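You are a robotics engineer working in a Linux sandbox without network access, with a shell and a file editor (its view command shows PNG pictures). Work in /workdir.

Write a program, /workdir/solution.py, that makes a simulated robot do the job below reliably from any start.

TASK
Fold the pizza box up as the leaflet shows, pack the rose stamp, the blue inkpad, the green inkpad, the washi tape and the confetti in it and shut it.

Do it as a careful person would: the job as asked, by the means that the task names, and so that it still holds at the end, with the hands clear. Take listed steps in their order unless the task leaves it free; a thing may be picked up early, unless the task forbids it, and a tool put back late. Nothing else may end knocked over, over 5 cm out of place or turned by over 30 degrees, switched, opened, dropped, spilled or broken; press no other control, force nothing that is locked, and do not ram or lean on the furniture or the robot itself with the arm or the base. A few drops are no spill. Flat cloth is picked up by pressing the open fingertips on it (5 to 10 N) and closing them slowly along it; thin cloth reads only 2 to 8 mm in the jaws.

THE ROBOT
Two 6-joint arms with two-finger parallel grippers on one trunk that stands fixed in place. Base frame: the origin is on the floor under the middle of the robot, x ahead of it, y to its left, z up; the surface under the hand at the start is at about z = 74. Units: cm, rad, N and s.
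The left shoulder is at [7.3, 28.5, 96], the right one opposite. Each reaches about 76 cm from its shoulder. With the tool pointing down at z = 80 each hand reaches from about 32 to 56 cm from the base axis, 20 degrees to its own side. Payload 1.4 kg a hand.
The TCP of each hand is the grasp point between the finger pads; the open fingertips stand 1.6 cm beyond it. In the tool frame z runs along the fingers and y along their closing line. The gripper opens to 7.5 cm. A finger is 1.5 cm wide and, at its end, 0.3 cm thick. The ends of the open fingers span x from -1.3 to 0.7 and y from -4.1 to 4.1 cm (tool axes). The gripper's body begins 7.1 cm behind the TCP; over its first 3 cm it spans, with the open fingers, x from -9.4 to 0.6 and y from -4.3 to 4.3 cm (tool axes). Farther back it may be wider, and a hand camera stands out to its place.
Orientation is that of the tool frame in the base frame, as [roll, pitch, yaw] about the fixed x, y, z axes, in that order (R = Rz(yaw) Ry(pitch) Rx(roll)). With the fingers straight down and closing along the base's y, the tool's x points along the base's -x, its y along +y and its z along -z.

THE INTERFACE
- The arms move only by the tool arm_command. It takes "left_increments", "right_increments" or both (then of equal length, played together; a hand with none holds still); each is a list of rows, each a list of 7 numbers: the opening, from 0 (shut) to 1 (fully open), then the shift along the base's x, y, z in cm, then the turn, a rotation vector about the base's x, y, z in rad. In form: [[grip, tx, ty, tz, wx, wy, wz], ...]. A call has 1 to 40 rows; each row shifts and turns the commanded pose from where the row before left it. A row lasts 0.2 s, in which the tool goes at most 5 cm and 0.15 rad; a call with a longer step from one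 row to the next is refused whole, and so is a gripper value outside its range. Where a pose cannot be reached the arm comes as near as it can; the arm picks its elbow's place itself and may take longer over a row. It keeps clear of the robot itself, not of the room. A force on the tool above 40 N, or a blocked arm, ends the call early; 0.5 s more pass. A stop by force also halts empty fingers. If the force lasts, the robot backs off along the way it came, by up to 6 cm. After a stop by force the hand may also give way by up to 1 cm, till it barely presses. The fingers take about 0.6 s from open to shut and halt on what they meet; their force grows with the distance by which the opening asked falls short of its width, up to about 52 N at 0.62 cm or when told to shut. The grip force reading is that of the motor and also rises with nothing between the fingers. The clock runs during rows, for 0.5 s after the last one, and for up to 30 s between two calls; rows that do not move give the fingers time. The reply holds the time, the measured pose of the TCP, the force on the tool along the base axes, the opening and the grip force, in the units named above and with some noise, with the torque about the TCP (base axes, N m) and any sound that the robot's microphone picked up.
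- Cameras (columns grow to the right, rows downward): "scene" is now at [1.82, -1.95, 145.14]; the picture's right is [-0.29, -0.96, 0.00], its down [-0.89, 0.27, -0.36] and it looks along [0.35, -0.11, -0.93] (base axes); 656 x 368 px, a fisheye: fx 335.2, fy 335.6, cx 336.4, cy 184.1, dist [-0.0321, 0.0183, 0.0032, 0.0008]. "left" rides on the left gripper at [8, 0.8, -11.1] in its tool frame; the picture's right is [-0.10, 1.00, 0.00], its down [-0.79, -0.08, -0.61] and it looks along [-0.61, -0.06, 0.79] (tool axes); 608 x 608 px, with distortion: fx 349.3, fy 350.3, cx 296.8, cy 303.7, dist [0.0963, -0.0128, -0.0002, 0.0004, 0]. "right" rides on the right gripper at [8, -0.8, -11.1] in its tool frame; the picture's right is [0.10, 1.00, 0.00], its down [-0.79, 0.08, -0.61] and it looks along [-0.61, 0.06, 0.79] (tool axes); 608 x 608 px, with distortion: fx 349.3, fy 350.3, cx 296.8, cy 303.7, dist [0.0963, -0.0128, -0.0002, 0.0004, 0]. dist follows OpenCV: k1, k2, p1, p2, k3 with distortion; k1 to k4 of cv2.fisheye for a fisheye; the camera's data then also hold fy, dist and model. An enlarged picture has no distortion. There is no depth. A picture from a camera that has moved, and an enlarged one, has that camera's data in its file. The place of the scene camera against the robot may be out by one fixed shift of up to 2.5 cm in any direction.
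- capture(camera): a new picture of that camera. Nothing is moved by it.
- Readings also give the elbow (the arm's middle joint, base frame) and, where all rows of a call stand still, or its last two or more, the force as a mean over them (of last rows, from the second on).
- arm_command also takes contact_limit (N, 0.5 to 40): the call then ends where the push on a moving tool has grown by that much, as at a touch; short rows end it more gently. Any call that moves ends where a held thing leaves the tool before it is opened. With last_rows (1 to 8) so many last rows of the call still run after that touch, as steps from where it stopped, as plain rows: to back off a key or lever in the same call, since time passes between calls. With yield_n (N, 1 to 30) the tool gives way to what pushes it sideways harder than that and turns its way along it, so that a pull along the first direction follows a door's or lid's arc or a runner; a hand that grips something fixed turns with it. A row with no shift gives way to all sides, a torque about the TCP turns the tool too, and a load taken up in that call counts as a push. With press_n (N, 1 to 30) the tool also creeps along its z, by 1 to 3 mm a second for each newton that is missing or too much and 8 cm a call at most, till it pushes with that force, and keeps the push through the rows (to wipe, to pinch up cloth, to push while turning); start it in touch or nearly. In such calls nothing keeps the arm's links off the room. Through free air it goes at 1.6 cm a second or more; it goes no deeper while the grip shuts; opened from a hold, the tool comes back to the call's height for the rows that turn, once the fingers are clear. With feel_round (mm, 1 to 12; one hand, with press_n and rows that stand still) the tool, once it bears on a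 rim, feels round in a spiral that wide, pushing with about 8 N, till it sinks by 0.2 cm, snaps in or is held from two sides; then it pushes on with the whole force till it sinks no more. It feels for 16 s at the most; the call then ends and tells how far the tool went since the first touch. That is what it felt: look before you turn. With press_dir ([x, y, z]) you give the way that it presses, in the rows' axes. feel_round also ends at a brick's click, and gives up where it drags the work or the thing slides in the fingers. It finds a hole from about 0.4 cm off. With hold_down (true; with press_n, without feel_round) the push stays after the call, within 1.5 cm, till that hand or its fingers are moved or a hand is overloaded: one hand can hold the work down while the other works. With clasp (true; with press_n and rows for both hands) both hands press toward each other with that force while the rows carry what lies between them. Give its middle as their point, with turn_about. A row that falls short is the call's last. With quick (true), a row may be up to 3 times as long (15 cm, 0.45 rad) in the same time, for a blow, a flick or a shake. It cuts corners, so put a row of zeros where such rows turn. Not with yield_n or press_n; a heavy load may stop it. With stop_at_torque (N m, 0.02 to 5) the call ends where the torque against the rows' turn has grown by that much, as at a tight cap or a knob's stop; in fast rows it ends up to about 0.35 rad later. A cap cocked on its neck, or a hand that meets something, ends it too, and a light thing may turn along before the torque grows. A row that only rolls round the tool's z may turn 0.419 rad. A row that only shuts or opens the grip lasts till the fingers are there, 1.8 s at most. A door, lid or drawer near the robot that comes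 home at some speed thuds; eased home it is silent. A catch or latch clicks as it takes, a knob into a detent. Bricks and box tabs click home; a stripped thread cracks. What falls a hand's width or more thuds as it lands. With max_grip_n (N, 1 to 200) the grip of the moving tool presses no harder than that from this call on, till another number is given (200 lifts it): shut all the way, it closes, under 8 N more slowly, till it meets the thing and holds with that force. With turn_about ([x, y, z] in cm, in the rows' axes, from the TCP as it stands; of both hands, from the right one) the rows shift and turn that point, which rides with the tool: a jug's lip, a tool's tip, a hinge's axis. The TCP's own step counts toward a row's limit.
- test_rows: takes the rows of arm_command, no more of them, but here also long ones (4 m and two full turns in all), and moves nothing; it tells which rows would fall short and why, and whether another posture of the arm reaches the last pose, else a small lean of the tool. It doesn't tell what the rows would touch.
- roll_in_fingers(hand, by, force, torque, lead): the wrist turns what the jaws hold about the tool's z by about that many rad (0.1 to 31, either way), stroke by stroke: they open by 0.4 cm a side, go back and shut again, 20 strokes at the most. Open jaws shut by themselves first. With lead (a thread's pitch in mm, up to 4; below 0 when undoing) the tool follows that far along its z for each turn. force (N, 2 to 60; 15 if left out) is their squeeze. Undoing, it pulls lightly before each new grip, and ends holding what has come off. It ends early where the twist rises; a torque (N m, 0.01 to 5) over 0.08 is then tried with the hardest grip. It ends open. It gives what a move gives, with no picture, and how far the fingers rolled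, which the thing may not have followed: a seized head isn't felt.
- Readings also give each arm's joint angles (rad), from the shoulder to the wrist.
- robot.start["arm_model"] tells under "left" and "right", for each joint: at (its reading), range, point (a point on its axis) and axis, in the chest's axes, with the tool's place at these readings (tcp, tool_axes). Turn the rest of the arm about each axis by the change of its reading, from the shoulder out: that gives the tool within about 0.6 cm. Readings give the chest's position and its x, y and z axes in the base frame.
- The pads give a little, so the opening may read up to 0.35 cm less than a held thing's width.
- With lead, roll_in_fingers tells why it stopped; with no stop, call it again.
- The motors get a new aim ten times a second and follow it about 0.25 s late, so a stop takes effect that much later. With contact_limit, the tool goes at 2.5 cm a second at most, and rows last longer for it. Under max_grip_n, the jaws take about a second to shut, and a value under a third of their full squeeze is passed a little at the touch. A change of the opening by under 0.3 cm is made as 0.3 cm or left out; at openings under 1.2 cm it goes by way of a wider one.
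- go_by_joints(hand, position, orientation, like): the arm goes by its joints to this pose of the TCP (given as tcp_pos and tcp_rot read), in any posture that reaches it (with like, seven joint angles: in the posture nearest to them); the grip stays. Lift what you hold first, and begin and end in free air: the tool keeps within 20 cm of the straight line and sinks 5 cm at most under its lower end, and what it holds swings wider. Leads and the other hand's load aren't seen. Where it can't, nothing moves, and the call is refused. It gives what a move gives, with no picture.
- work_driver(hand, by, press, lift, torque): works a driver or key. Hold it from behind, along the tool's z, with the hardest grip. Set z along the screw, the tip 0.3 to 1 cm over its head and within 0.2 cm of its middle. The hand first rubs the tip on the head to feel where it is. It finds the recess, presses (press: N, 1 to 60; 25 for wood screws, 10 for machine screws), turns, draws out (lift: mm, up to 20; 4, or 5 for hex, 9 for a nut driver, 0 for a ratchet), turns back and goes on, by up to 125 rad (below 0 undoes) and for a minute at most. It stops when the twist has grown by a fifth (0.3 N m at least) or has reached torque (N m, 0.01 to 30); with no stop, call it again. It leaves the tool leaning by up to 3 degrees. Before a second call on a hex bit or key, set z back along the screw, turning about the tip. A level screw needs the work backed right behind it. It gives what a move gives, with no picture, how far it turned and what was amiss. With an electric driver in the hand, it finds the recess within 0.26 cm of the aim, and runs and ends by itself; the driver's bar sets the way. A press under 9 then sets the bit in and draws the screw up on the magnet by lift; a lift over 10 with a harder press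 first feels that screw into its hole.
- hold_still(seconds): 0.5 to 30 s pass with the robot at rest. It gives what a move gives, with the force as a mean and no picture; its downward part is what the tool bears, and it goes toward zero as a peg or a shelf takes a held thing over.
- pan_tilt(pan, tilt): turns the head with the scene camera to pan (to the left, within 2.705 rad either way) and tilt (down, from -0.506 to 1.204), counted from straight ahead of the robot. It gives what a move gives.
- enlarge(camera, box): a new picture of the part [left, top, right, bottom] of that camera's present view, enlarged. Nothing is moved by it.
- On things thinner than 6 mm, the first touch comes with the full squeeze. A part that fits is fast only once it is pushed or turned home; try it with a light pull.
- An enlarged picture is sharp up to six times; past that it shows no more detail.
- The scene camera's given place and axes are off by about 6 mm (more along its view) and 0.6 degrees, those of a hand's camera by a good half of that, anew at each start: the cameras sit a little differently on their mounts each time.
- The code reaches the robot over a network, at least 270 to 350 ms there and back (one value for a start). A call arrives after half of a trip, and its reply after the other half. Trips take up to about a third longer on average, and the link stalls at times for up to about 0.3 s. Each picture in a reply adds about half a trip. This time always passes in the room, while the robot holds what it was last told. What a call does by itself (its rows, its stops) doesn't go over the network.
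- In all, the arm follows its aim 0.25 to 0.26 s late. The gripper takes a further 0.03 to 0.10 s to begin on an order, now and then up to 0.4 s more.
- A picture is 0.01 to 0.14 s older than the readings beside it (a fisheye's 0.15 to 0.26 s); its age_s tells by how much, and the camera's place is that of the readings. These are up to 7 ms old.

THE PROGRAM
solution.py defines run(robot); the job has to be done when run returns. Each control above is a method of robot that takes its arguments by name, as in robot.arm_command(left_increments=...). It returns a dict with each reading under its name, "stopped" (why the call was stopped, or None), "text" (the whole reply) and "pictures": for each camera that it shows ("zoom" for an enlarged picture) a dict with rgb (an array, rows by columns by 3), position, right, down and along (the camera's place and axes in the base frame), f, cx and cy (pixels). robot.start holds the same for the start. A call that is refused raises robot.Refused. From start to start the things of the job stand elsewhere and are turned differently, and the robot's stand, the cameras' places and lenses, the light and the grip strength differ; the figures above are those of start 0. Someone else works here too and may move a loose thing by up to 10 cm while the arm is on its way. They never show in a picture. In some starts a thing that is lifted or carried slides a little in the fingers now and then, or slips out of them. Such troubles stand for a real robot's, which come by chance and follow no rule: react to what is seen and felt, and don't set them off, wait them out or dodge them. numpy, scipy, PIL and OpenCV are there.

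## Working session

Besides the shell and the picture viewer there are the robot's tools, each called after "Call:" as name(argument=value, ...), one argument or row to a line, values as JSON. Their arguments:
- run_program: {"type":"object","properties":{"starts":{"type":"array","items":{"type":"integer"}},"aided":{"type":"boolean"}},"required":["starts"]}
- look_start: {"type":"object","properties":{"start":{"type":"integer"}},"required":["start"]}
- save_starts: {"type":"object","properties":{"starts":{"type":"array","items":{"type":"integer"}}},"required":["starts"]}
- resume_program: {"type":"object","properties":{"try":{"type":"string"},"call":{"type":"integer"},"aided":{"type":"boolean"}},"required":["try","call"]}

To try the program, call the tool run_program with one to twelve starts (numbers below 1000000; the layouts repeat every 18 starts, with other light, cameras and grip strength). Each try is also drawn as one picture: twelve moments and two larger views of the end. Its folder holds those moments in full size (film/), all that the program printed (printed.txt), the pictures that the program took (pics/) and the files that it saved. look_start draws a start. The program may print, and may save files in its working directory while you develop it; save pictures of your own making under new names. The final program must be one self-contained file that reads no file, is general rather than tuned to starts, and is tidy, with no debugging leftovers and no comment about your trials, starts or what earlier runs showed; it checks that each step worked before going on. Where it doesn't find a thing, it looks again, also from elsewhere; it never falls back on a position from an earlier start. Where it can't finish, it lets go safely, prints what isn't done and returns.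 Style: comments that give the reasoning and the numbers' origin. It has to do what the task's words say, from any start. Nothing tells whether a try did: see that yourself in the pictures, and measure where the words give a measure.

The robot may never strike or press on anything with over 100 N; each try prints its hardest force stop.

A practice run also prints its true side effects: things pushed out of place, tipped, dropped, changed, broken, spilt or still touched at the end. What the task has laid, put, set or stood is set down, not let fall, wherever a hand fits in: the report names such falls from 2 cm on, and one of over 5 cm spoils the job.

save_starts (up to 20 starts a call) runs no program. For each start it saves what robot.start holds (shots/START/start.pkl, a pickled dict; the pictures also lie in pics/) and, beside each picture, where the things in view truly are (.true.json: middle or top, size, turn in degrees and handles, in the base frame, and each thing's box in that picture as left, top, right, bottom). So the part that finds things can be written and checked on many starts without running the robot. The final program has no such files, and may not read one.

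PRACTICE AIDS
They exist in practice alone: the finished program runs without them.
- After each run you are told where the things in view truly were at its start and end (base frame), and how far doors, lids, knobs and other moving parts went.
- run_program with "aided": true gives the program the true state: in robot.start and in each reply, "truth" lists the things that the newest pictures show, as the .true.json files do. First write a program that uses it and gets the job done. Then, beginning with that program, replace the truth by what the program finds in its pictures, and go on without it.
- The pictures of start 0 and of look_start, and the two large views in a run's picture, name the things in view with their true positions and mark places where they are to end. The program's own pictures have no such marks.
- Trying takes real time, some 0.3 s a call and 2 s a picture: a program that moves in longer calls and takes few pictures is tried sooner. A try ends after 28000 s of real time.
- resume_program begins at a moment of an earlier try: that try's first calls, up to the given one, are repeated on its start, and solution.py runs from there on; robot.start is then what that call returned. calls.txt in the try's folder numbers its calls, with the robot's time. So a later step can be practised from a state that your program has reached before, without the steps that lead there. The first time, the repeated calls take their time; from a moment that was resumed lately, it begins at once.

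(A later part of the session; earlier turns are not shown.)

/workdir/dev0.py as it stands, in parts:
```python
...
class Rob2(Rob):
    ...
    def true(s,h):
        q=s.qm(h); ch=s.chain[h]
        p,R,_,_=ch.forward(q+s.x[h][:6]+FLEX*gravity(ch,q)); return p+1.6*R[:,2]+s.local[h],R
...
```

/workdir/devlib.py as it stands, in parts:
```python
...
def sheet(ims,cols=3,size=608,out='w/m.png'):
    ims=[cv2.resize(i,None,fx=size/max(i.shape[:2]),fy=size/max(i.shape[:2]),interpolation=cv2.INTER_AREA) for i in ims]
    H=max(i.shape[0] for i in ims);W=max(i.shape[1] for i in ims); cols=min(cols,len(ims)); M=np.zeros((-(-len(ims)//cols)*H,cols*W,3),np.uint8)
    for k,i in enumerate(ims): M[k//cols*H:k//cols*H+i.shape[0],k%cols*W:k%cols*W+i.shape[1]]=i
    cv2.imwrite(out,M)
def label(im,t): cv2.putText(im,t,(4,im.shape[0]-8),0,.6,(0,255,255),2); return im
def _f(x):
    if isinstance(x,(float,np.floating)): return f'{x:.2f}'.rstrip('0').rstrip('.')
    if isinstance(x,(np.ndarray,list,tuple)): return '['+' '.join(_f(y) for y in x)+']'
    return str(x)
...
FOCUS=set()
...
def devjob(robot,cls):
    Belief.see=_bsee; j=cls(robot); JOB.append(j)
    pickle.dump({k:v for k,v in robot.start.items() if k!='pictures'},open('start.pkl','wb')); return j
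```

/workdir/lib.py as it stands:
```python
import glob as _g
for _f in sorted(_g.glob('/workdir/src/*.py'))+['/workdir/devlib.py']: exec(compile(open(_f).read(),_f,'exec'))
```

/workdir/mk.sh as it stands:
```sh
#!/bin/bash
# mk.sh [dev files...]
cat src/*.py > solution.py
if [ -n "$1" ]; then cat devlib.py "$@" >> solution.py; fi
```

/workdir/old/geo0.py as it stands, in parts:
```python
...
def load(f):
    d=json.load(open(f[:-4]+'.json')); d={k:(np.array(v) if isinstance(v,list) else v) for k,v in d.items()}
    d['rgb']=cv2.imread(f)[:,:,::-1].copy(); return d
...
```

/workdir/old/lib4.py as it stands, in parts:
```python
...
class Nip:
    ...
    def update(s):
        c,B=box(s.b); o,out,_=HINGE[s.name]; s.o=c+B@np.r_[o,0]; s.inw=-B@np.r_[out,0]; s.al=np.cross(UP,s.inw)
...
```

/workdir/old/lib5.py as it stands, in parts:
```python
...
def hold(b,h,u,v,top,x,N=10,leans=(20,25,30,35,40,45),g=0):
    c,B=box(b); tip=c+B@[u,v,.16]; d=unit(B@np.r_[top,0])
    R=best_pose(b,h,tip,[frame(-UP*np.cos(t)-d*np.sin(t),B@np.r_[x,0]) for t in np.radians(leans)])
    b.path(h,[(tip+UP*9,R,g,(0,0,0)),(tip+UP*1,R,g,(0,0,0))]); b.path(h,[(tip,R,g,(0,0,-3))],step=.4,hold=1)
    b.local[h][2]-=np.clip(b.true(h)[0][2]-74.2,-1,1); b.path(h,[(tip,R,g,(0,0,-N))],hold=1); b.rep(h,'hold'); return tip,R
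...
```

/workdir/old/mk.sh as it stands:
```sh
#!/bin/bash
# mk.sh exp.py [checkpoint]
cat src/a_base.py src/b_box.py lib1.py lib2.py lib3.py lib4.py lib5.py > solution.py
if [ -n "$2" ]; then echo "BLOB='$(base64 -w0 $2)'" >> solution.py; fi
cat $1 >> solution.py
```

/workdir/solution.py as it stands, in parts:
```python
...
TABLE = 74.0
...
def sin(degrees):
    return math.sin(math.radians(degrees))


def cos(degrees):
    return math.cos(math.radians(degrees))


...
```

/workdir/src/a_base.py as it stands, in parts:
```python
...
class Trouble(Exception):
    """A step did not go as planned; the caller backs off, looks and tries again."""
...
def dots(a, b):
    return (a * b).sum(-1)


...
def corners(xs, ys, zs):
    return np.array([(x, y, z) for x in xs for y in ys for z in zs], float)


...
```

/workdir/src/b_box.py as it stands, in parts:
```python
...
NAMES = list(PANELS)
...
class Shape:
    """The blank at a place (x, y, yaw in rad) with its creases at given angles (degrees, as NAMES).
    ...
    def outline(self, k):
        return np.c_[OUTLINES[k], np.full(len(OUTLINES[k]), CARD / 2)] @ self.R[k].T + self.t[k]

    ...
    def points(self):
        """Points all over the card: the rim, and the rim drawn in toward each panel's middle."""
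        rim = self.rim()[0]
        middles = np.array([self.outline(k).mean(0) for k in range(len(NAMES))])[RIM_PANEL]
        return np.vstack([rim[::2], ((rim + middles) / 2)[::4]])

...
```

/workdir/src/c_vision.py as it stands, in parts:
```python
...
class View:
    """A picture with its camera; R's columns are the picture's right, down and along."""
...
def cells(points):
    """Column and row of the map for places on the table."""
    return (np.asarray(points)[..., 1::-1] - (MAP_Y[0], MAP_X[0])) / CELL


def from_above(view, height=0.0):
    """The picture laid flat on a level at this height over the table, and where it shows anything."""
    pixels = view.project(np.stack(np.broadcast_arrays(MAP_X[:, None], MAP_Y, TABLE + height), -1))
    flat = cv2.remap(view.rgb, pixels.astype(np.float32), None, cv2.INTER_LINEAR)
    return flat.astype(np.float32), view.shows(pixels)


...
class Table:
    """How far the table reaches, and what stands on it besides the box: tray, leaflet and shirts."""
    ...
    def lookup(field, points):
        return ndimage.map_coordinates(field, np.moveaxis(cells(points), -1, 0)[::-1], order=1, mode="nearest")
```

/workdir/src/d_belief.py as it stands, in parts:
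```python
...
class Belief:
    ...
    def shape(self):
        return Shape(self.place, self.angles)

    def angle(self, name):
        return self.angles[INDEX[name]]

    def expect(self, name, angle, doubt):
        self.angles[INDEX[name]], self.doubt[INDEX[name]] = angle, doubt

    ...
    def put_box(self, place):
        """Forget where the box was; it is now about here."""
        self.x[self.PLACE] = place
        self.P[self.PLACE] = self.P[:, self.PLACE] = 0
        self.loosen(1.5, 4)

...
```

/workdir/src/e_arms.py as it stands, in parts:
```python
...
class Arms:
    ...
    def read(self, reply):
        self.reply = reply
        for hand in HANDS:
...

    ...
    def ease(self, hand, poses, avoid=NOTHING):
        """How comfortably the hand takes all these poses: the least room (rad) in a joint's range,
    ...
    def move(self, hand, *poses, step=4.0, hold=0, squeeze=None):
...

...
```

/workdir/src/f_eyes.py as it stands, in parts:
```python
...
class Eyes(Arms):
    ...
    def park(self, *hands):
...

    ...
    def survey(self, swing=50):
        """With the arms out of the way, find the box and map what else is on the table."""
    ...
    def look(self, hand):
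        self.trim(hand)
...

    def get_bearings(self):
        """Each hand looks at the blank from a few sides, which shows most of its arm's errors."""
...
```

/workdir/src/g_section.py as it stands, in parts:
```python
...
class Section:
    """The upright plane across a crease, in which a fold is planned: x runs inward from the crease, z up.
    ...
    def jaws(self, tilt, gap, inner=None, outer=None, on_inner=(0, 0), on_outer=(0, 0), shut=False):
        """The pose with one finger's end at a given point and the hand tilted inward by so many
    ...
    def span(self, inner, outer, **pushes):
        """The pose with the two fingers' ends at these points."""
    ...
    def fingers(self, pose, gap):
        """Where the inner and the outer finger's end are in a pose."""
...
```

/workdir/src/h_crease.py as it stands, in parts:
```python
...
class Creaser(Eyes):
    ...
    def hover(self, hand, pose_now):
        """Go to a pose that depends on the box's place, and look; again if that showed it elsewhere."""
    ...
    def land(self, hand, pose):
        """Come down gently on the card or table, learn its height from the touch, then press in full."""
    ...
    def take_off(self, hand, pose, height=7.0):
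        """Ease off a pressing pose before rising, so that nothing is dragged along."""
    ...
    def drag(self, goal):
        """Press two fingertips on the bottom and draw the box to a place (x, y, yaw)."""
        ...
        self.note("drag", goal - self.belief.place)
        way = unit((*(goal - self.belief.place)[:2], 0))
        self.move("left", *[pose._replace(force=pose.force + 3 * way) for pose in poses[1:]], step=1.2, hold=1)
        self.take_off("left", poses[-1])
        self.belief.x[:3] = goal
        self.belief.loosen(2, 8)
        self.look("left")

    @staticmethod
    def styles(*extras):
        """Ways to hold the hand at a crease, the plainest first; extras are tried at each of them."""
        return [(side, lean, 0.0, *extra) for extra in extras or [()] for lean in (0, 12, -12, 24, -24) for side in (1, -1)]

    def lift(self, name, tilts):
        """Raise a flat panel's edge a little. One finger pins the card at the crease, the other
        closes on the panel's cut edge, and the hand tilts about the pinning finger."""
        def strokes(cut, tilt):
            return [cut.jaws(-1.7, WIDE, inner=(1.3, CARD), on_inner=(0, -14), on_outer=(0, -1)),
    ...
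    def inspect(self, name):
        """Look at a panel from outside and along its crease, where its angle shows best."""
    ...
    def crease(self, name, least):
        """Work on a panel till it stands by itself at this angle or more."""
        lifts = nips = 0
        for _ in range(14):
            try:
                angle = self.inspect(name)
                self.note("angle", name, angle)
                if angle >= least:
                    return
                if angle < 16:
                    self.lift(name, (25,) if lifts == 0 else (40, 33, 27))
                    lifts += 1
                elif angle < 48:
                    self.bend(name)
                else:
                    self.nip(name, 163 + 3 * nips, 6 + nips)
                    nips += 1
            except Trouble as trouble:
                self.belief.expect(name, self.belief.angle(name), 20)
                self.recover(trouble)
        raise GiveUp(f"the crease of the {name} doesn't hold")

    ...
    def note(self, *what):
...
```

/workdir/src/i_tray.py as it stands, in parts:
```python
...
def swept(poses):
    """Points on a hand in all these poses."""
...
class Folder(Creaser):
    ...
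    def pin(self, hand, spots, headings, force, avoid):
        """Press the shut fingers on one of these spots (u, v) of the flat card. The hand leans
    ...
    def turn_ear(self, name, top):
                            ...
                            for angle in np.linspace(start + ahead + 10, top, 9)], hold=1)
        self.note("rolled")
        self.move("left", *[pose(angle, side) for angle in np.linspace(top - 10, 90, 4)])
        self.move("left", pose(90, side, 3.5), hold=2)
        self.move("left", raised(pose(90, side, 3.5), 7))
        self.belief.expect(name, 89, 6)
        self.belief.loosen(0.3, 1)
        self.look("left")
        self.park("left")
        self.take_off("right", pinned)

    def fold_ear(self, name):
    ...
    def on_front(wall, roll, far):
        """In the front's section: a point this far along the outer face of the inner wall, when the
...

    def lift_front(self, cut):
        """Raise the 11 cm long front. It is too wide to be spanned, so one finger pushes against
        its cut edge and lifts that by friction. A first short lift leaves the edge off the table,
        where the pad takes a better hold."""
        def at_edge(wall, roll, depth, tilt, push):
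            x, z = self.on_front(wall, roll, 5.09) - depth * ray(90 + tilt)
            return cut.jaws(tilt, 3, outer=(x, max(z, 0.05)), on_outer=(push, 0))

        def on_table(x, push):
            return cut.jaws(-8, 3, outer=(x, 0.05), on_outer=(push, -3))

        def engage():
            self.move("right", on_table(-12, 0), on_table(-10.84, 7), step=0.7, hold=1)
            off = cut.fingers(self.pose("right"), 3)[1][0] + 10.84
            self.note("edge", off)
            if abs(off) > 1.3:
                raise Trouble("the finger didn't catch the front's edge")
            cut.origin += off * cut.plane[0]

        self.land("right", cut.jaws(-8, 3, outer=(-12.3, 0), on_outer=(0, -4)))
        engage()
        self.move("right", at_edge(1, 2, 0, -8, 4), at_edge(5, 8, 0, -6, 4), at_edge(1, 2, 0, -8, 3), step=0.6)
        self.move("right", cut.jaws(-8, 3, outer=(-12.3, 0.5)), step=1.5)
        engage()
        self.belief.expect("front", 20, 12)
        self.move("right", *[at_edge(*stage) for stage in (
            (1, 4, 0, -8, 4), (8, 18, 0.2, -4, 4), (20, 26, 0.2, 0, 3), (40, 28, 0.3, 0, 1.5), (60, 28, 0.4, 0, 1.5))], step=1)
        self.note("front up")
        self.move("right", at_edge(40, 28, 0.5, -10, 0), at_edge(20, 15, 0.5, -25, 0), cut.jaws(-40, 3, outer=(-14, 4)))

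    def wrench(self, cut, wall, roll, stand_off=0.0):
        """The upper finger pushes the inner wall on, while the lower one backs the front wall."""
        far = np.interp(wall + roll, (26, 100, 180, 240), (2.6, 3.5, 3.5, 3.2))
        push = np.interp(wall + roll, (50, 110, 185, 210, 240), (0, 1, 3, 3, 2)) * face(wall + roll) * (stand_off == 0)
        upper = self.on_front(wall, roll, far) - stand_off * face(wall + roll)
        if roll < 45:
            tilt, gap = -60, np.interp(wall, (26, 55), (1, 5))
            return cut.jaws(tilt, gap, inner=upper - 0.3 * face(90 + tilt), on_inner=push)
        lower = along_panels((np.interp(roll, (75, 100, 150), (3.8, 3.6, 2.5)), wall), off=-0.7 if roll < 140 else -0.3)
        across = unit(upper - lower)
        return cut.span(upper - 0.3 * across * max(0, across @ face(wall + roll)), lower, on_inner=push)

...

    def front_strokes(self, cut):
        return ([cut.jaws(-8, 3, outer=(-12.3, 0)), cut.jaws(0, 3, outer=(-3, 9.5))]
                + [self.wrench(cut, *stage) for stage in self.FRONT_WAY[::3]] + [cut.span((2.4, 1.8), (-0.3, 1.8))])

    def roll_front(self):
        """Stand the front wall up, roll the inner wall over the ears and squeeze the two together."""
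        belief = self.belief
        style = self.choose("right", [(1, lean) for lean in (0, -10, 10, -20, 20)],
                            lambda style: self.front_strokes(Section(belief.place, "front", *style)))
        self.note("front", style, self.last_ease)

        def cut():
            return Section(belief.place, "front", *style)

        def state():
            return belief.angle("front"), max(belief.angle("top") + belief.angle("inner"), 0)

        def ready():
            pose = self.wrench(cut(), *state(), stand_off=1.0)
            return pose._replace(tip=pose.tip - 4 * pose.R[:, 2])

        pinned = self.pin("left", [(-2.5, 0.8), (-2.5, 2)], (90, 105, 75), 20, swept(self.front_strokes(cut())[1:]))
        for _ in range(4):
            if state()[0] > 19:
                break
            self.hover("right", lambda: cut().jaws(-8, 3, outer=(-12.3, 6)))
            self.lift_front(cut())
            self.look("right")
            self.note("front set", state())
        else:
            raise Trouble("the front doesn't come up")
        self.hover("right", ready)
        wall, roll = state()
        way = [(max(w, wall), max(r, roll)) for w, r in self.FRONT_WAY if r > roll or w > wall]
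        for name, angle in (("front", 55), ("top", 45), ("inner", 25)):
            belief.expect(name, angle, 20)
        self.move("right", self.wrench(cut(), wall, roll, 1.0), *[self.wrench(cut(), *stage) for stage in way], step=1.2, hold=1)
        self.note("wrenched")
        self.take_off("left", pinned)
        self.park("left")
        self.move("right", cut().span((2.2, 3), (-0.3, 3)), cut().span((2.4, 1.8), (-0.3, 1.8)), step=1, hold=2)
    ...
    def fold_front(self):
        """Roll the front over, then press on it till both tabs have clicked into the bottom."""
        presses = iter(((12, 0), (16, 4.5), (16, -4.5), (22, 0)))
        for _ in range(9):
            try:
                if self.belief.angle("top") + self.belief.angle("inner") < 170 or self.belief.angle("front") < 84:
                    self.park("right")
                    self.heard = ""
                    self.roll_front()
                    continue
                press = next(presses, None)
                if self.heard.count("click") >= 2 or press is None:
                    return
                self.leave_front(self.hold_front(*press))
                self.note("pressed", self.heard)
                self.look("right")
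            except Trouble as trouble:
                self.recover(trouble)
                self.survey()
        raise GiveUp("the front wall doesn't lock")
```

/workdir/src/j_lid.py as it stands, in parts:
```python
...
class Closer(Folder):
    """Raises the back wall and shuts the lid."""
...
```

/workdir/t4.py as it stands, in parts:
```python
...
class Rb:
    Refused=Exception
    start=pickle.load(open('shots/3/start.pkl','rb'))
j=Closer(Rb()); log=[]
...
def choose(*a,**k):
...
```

View /workdir/start0/pics/000_scene.png

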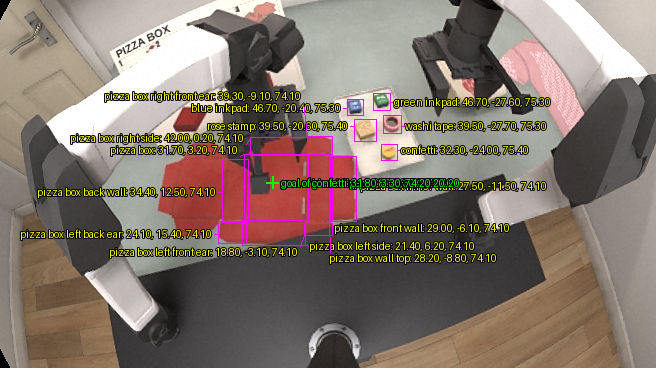

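```bash
cd /workdir && cat > t5.py <<'E'
from lib import *
class Rb:
    Refused=Exception
    start=pickle.load(open('shots/3/start.pkl','rb'))
j=Closer(Rb()); j.note=lambda *a:None
def poses(cut):
    return dict(edge=cut.jaws(-8,3,outer=(-12.3,0)),edgeup=cut.jaws(-8,3,outer=(-12.3,6)),mid=cut.jaws(-15,3,outer=(-7,7.5)),high=cut.jaws(-35,3,outer=(0,10)),w0=j.wrench(cut,40,10),w1=j.wrench(cut,85,22),w2=j.wrench(cut,86,100),w3=j.wrench(cut,87,150),sq=cut.span((2.4,1.8),(-.3,1.8)))
for x in (37,41):
  for y in (15,18,22,25,29):
    for lean,sh in ((0,0),(15,0),(30,0),(-15,0),(-30,0)):
        c=Section((x,y,0),'front',1,lean,sh)
        print(x,y,lean,' '.join(f'{k}{100*j.ease("right",[p]):4.0f}' for k,p in poses(c).items()))
print(c.along)
E
python3 t5.py
cat > t6.py <<'E'
from lib import *
for s in range(18):
    T={t['name']:t for t in json.load(open(f'shots/{s}/pics/000_scene.true.json'))['things']} if 0 else None
    break
import json,os
print(os.listdir('shots/3'),os.listdir('shots/3/pics'))
d=json.load(open(glob.glob('shots/3/pics/*scene*.true.json')[0])); print(type(d)); print([t['name'] for t in d] if isinstance(d,list) else d.keys())
E
python3 t6.py
```

```text
37 15 0 edge  74 edgeup  70 mid  72 high  95 w0  44 w1  63 w2  83 w3  41 sq  17
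37 15 15 edge  47 edgeup  62 mid  63 high  60 w0  42 w1  48 w2  52 w3  54 sq  54
37 15 30 edge  33 edgeup  21 mid  26 high  25 w0  21 w1  24 w2  21 w3  20 sq  26
37 15 -15 edge  48 edgeup  32 mid  31 high  56 w0  31 w1  50 w2  35 w3 -33 sq -45
37 15 -30 edge -17 edgeup -31 mid -32 high -31 w0  17 w1  35 w2 -46 w3 -72 sq -82
37 18 0 edge  74 edgeup  66 mid  67 high  95 w0  44 w1  63 w2  74 w3  -4 sq -28
37 18 15 edge  47 edgeup  62 mid  63 high  60 w0  42 w1  46 w2  51 w3  55 sq  47
37 18 30 edge  34 edgeup  21 mid  24 high  28 w0  24 w1  21 w2  22 w3  21 sq  26
37 18 -15 edge  42 edgeup  26 mid  23 high  46 w0  31 w1  50 w2 -16 w3 -50 sq -63
37 18 -30 edge -26 edgeup -35 mid -41 high -43 w0  17 w1  27 w2 -60 w3 -89 sq-100
37 22 0 edge  74 edgeup  58 mid  58 high  77 w0  44 w1  63 w2  43 w3 -38 sq -53
37 22 15 edge  47 edgeup  62 mid  63 high  60 w0  42 w1  46 w2  51 w3  26 sq -22
37 22 30 edge  34 edgeup  21 mid  24 high  28 w0  24 w1  21 w2  22 w3  21 sq  26
37 22 -15 edge  30 edgeup  12 mid -20 high  -0 w0  31 w1  50 w2 -36 w3 -74 sq -88
37 22 -30 edge -44 edgeup -45 mid -60 high -61 w0  17 w1 -16 w2 -81 w3-113 sq-126
37 25 0 edge  67 edgeup  50 mid  43 high  58 w0  44 w1  63 w2 -15 w3 -58 sq -74
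37 25 15 edge  47 edgeup  62 mid  63 high  60 w0  42 w1  48 w2  52 w3 -26 sq -42
37 25 30 edge  33 edgeup  21 mid  26 high  25 w0  21 w1  24 w2  21 w3  20 sq -16
37 25 -15 edge -17 edgeup -22 mid -35 high -29 w0  31 w1  50 w2 -53 w3 -94 sq-109
37 25 -30 edge -58 edgeup -59 mid -76 high -76 w0  17 w1 -26 w2 -98 w3-133 sq-147
37 29 0 edge  39 edgeup  26 mid -21 high  15 w0  44 w1  63 w2 -39 w3 -86 sq-103
37 29 15 edge  47 edgeup  62 mid  58 high  60 w0  42 w1  48 w2  23 w3 -54 sq -72
37 29 30 edge  33 edgeup  21 mid  26 high  25 w0  21 w1  24 w2  21 w3 -28 sq -45
37 29 -15 edge -38 edgeup -42 mid -57 high -50 w0  31 w1  50 w2 -78 w3-122 sq-139
37 29 -30 edge -79 edgeup -81 mid -98 high -99 w0 -19 w1 -40 w2-124 w3-162 sq-177
41 15 0 edge  74 edgeup  59 mid  60 high  86 w0  44 w1  63 w2  63 w3 -19 sq -32
41 15 15 edge  70 edgeup  97 mid  98 high  93 w0  42 w1  61 w2  87 w3  66 sq  47
41 15 30 edge  48 edgeup  53 mid  55 high  53 w0  38 w1  50 w2  51 w3  53 sq  52
41 15 -15 edge  28 edgeup  11 mid -16 high  13 w0  31 w1  50 w2 -28 w3 -59 sq -71
41 15 -30 edge -44 edgeup -46 mid -58 high -61 w0 -23 w1 -32 w2 -75 w3-101 sq-111
41 18 0 edge  71 edgeup  54 mid  53 high  72 w0  44 w1  63 w2  41 w3 -36 sq -49
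41 18 15 edge  70 edgeup  92 mid  93 high  93 w0  42 w1  61 w2  86 w3  40 sq  -0
41 18 30 edge  48 edgeup  54 mid  56 high  51 w0  38 w1  54 w2  50 w3  53 sq  52
41 18 -15 edge  11 edgeup -16 mid -28 high -23 w0  31 w1  50 w2 -42 w3 -75 sq -88
41 18 -30 edge -55 edgeup -57 mid -70 high -73 w0 -27 w1 -38 w2 -89 w3-118 sq-129
41 22 0 edge  60 edgeup  44 mid  29 high  47 w0  44 w1  63 w2 -20 w3 -60 sq -75
41 22 15 edge  70 edgeup  84 mid  83 high  93 w0  42 w1  61 w2  65 w3 -24 sq -40
41 22 30 edge  48 edgeup  54 mid  56 high  51 w0  38 w1  54 w2  50 w3  50 sq  21
41 22 -15 edge -29 edgeup -33 mid -46 high -40 w0  31 w1  50 w2 -62 w3-100 sq-114
41 22 -30 edge -72 edgeup -74 mid -89 high -91 w0 -34 w1 -48 w2-110 w3-142 sq-155
41 25 0 edge  37 edgeup  23 mid -20 high  14 w0  44 w1  63 w2 -36 w3 -79 sq -96
41 25 15 edge  70 edgeup  76 mid  64 high  76 w0  42 w1  61 w2  38 w3 -44 sq -60
41 25 30 edge  48 edgeup  53 mid  55 high  53 w0  38 w1  50 w2  51 w3  -3 sq -29
41 25 -15 edge -43 edgeup -47 mid -61 high -54 w0  31 w1  49 w2 -79 w3-119 sq-135
41 25 -30 edge -87 edgeup -88 mid-105 high-106 w0 -40 w1 -57 w2-128 w3-162 sq-176
41 29 0 edge -23 edgeup -28 mid -42 high -32 w0  44 w1  63 w2 -60 w3-108 sq-125
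41 29 15 edge  62 edgeup  52 mid  25 high  45 w0  42 w1  61 w2 -25 w3 -72 sq -90
41 29 30 edge  48 edgeup  53 mid  55 high  53 w0  38 w1  50 w2  44 w3 -42 sq -59
41 29 -15 edge -63 edgeup -68 mid -83 high -75 w0  31 w1  14 w2-103 w3-148 sq-164
41 29 -30 edge-108 edgeup-110 mid-127 high-128 w0 -50 w1 -71 w2-153 w3-171 sq-156
[-1.  0.  0.]
['start.pkl', 'pics'] ['000_scene.png', '000_left.json', '000_left.png', '000_scene.json', '000_scene.true.json', '000_right.true.json', '000_right.png', '000_left.true.json', '000_right.json']
<class 'dict'>
dict_keys(['time_s', 'things'])
```

```bash
cd /workdir && python3 - <<'E'
import re
p='src/h_crease.py'; s=open(p).read()
new='''    def misfit(self, places):
        """How badly the box, as it is now folded, would lie at each of these places (x, y, yaw).

        By the arms' joint ranges, both hands take all their poses with its middle near (40, 15) and
        the lid straight to the left. But its low parts, and the finger that has yet to get at the
        edge of each flat panel, must be clear of the other things; and it must not tip off the table."""
        belief = self.belief
        card = Shape((0, 0, 0), belief.angles).points()
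        needs = [card[card[:, 2] < TABLE + 3, :2], [(0, -11)]]
        for name, (middle, inward, width) in SECTIONS.items():
            if belief.angle(name) < 16 and name != "back":
                edge = middle - np.array(inward) * (11.1 if name == "front" else width)
                needs.append([edge - 2.6 * np.array(inward) + off * np.array(inward[::-1]) for off in (-2, 2)])

        def field_at(field, points):
            c, s = np.cos(places[:, 2:]), np.sin(places[:, 2:])
            u, v = np.transpose(points)
            return Table.lookup(field, np.stack([places[:, :1] + c * u - s * v, places[:, 1:2] + s * u + c * v], -1)).min(1)

        crowded = np.maximum(1.0 - field_at(self.table.free, np.vstack(needs)), 0)
        hanging = np.maximum(1.0 - field_at(self.table.inside, [(-8.1, -7), (-8.1, 25), (0, -20)]), 0)
        off = (places - (40, 15, -0.03)) / (1.8, 3.5, 0.06)
        return dots(off, off) + (6 * crowded) ** 2 + (3 * hanging) ** 2

    def settle(self):
        """Slide the box to the best place for the work, unless it lies nearly as well already."""
        places = corners(np.arange(35, 45, 0.75), np.arange(10, 33, 0.75), np.arange(-0.2, 0.15, 0.04))
        for _ in range(5):
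            misfit = self.misfit(np.vstack([self.belief.place, places]))
            self.note("settle", self.belief.place, misfit[0], places[misfit[1:].argmin()], misfit.min())
            if misfit[0] < 1.25 * misfit.min() + 4:
                return
            self.park("right")
            self.drag(places[misfit[1:].argmin()])

    @staticmethod
    def styles('''
s=s.replace('''    @staticmethod
    def styles(''',new,1)
open(p,'w').write(s)
E
cat > t6.py <<'E'
from lib import *
ims=[]
for f in sorted(glob.glob('runs/05[67]_start*/sv.pkl')):
    d=pickle.load(open(f,'rb'))
    class Rb:
        Refused=Exception
        start=d['start']
    j=Closer(Rb()); j.note=lambda *a:None
    v=View.__new__(View); v.__dict__=d['head']; j.belief.x=d['x']; j.table=Table(v,j.belief.shape())
    places = corners(np.arange(35, 45, 0.75), np.arange(10, 33, 0.75), np.arange(-0.2, 0.15, 0.04))
    t=time.process_time(); m=j.misfit(places); t=time.process_time()-t; A=places[m.argmin()]
    im=from_above(v)[0].astype(np.uint8)[:,:,::-1].copy()
    im[j.table.free<0]//=2; im=cv2.resize(im,None,fx=2,fy=2)
    def draw(pl,c):
        sh=Shape(pl,j.belief.angles)
        for k in range(len(NAMES)): cv2.polylines(im,[(cells(sh.outline(k))*2).astype(np.int32)],True,c,1)
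    draw(A,(0,255,0))
    for n in ('sideL','sideR','earFL','earFR','earBL','earBR'): j.belief.expect(n,88,1)
    j.belief.expect('front',38,1); m2=j.misfit(places); B=places[m2.argmin()]; draw(B,(255,0,0))
    print(f[5:16],_f(j.belief.place*[1,1,57.3]),_f(A*[1,1,57.3]),_f(m.min()),_f(B*[1,1,57.3]),_f(m2.min()),f'{t:.2f}')
    ims.append(label(im[::-1,::-1].copy(),f[9:16]))
sheet(ims,3,600)
E
python3 t6.py
```

```text
Traceback (most recent call last):
  File "/workdir/t6.py", line 20, in <module>
    print(f[5:16],_f(j.belief.place*[1,1,57.3]),_f(A*[1,1,57.3]),_f(m.min()),_f(B*[1,1,57.3]),_f(m2.min()),f'{t:.2f}')
                  ^^
NameError: name '_f' is not defined. Did you mean: 'f'?
```

```bash
cd /workdir && cat > lib.py <<'E'
import glob as _g
for _p in sorted(_g.glob('/workdir/src/*.py'))+['/workdir/devlib.py']: exec(compile(open(_p).read(),_p,'exec'))
fm=_f
E
sed -i 's/_f(/fm(/g' t6.py && python3 t6.py
```

```text
056_start3/ [44.49 14.68 4.02] [40.25 15.25 -2.29] 0.05 [40.25 15.25 -2.29] 0.05 0.28
057_start0/ [31.99 3.07 -16.38] [35.75 15.25 -2.29] 5.61 [38.75 16 0] 0.81 0.22
057_start1/ [48.73 20.2 -9.33] [40.25 15.25 -2.29] 0.05 [40.25 15.25 -2.29] 0.05 0.21
057_start10 [41.95 30.09 10.41] [40.25 28.75 0] 15.7 [40.25 19 -2.29] 1.35 0.20
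057_start11 [34.21 8.44 -5.46] [37.25 15.25 -2.29] 2.37 [39.5 16 0] 0.41 0.21
057_start12 [31.74 15.49 -18.28] [35 16.75 -2.29] 7.99 [37.25 12.25 2.29] 4.62 0.21
057_start14 [31.87 18.92 -8.05] [37.25 20.5 -2.29] 6.53 [38 15.25 0] 2.3 0.20
057_start15 [34.3 20.2 -14.58] [39.5 21.25 0] 3.52 [39.5 15.25 -2.29] 0.11 0.20
057_start17 [32.4 18.58 -10.35] [35.75 20.5 -2.29] 8.07 [37.25 15.25 0] 2.59 0.21
057_start2/ [45.58 14.38 21.77] [40.25 15.25 -2.29] 0.05 [40.25 15.25 -2.29] 0.05 0.20
057_start8/ [46.1 29.09 5.05] [40.25 24.25 -2.29] 7.03 [40.25 15.25 -2.29] 0.05 0.20
```

View /workdir/w/m.png

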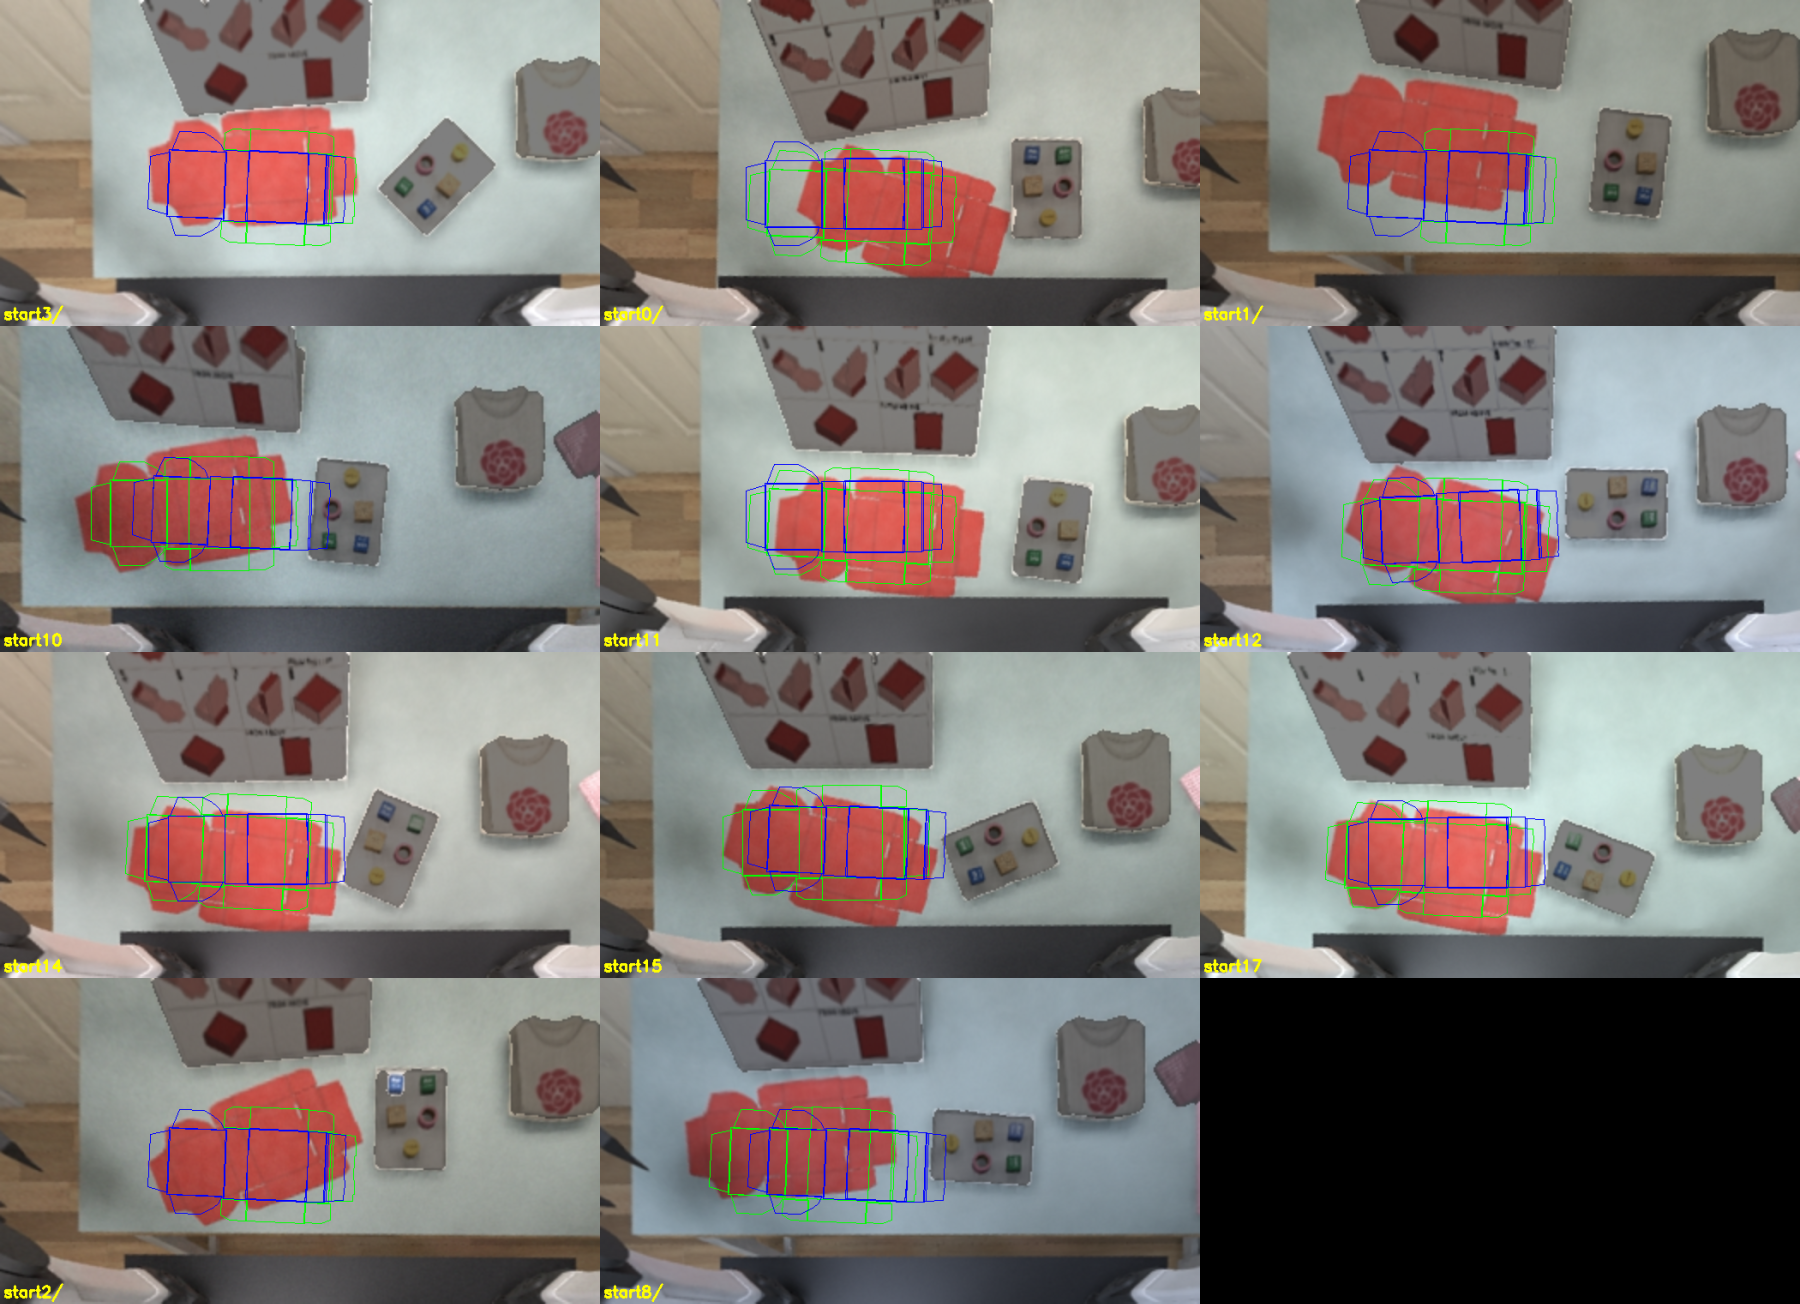

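```bash
cd /workdir && python3 - <<'E'
p='src/h_crease.py'; s=open(p).read()
s=s.replace('''edge = middle - np.array(inward) * (11.1 if name == "front" else width)
                needs.append([edge - 2.6 * np.array(inward) + off * np.array(inward[::-1]) for off in (-2, 2)])''','''finger = middle - np.array(inward) * (13.7 if name == "front" else width + 1.5)
                needs.append([finger + off * np.array(inward[::-1]) for off in (-2, 2)])''')
s=s.replace('''            try:
                angle = self.inspect(name)
''','''            try:
                self.settle()
                angle = self.inspect(name)
''')
open(p,'w').write(s)

p='src/i_tray.py'; s=open(p).read()
a=s.index('    def lift_front'); b=s.index('    def wrench')
s=s[:a]+'''    def front_style(self, strokes):
        """The right hand's lean for some strokes at the front; the left hand pins the bottom meanwhile."""
        style = self.choose("right", [(1, lean) for lean in (0, 10, 20, 30)],
                            lambda style: strokes(Section(self.belief.place, "front", *style)), enough=0.2)
        self.note("front", style, self.last_ease)
        sweep = swept(strokes(Section(self.belief.place, "front", *style)))
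        return style, self.pin("left", [(-2.5, 0.8), (-2.5, 2)], (90, 105, 75), 20, sweep)

    def lift_front(self):
        """Raise the 11 cm long front. It is too wide to be spanned, so one finger pushes against
        its cut edge and lifts that by friction. A first short lift leaves the edge off the table,
        where the pad takes a better hold."""
        def at_edge(cut, wall, roll, depth, tilt, push):
            x, z = self.on_front(wall, roll, 5.09) - depth * ray(max(90 + tilt, wall + roll))
            return cut.jaws(tilt, 3, outer=(x, max(z, 0.05)), on_outer=(push, 0))

        def on_table(x, push):
            return cut.jaws(-8, 3, outer=(x, 0.05), on_outer=(push, -3))

        def engage():
            self.move("right", on_table(-12, 0), on_table(-10.84, 7), step=0.7, hold=1)
            off = cut.fingers(self.pose("right"), 3)[1][0] + 10.84
            self.note("edge", off)
            if abs(off) > 1.3:
                raise Trouble("the finger didn't catch the front's edge")
            cut.origin += off * cut.plane[0]

        def strokes(cut):
            return [at_edge(cut, *stage) for stage in (
                (1, 4, 0, -8, 4), (8, 18, 0.2, -6, 4), (20, 26, 0.2, -8, 3), (40, 28, 0.6, -18, 1.5),
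                (60, 28, 0.9, -28, 1.5), (78, 28, 1.0, -35, 1.5))]

        style, pinned = self.front_style(strokes)
        self.hover("right", lambda: Section(self.belief.place, "front", *style).jaws(-8, 3, outer=(-12.3, 6)))
        cut = Section(self.belief.place, "front", *style)
        self.land("right", cut.jaws(-8, 3, outer=(-12.3, 0), on_outer=(0, -4)))
        engage()
        self.move("right", *[at_edge(cut, *stage) for stage in ((1, 2, 0, -8, 4), (5, 8, 0, -6, 4), (1, 2, 0, -8, 3))], step=0.6)
        self.move("right", cut.jaws(-8, 3, outer=(-12.3, 0.5)), step=1.5)
        engage()
        self.belief.expect("front", 30, 14)
        self.belief.expect("top", 5, 6)
        self.move("right", *strokes(cut), step=1)
        self.note("front up")
        self.move("right", at_edge(cut, 50, 22, 0.7, -30, 0), at_edge(cut, 30, 10, 0.5, -35, 0), cut.jaws(-40, 3, outer=(-13, 8)))
        self.look("right")
        self.note("front set", self.belief.angles[1:4])
        self.park("right")
        self.take_off("left", pinned)

'''+s[b:]
a=s.index('    def front_strokes'); b=s.index('        wall, roll = state()')
s=s[:a]+'''    def roll_front(self):
        """Stand the front wall up, roll the inner wall over the ears and squeeze the two together."""
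        belief = self.belief

        def strokes(cut):
            return [self.wrench(cut, *stage) for stage in self.FRONT_WAY[1::2]] + [cut.span((2.4, 1.8), (-0.3, 1.8))]

        def cut():
            return Section(belief.place, "front", *style)

        def state():
            return belief.angle("front"), max(belief.angle("top") + belief.angle("inner"), 0)

        def ready():
            pose = self.wrench(cut(), *state(), stand_off=1.0)
            return pose._replace(tip=pose.tip - 4 * pose.R[:, 2])

        style, pinned = self.front_style(strokes)
        self.hover("right", ready)
'''+s[b:]
s=s.replace('''        for _ in range(9):
            try:
                if self.belief.angle("top") + self.belief.angle("inner") < 170 or self.belief.angle("front") < 84:
                    self.park("right")
                    self.heard = ""
                    self.roll_front()
                    continue
''','''        for _ in range(12):
            try:
                if self.belief.angle("top") + self.belief.angle("inner") < 170 or self.belief.angle("front") < 84:
                    self.settle()
                    self.park("right")
                    self.heard = ""
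                    self.lift_front() if self.belief.angle("front") < 22 else self.roll_front()
                    continue
''')
s=s.replace('''            try:
                self.park("left")
                self.turn_ear''','''            try:
                self.settle()
                self.park("left")
                self.turn_ear''')
open(p,'w').write(s)
E
cat > x2.py <<'E'
def run(robot):
    j=devjob(robot,Closer); FOCUS.update({'sideL','sideR'})
    j.belief.put_box([40,15,0]); j.survey(180); j.get_bearings(); j.survey()
    j.settle(); j.note('settled')
    j.crease('sideL',80); j.crease('sideR',80); j.note('sides')
E
./mk.sh x2.py && python3 -c "import solution" && echo ok
```

```text
ok
```

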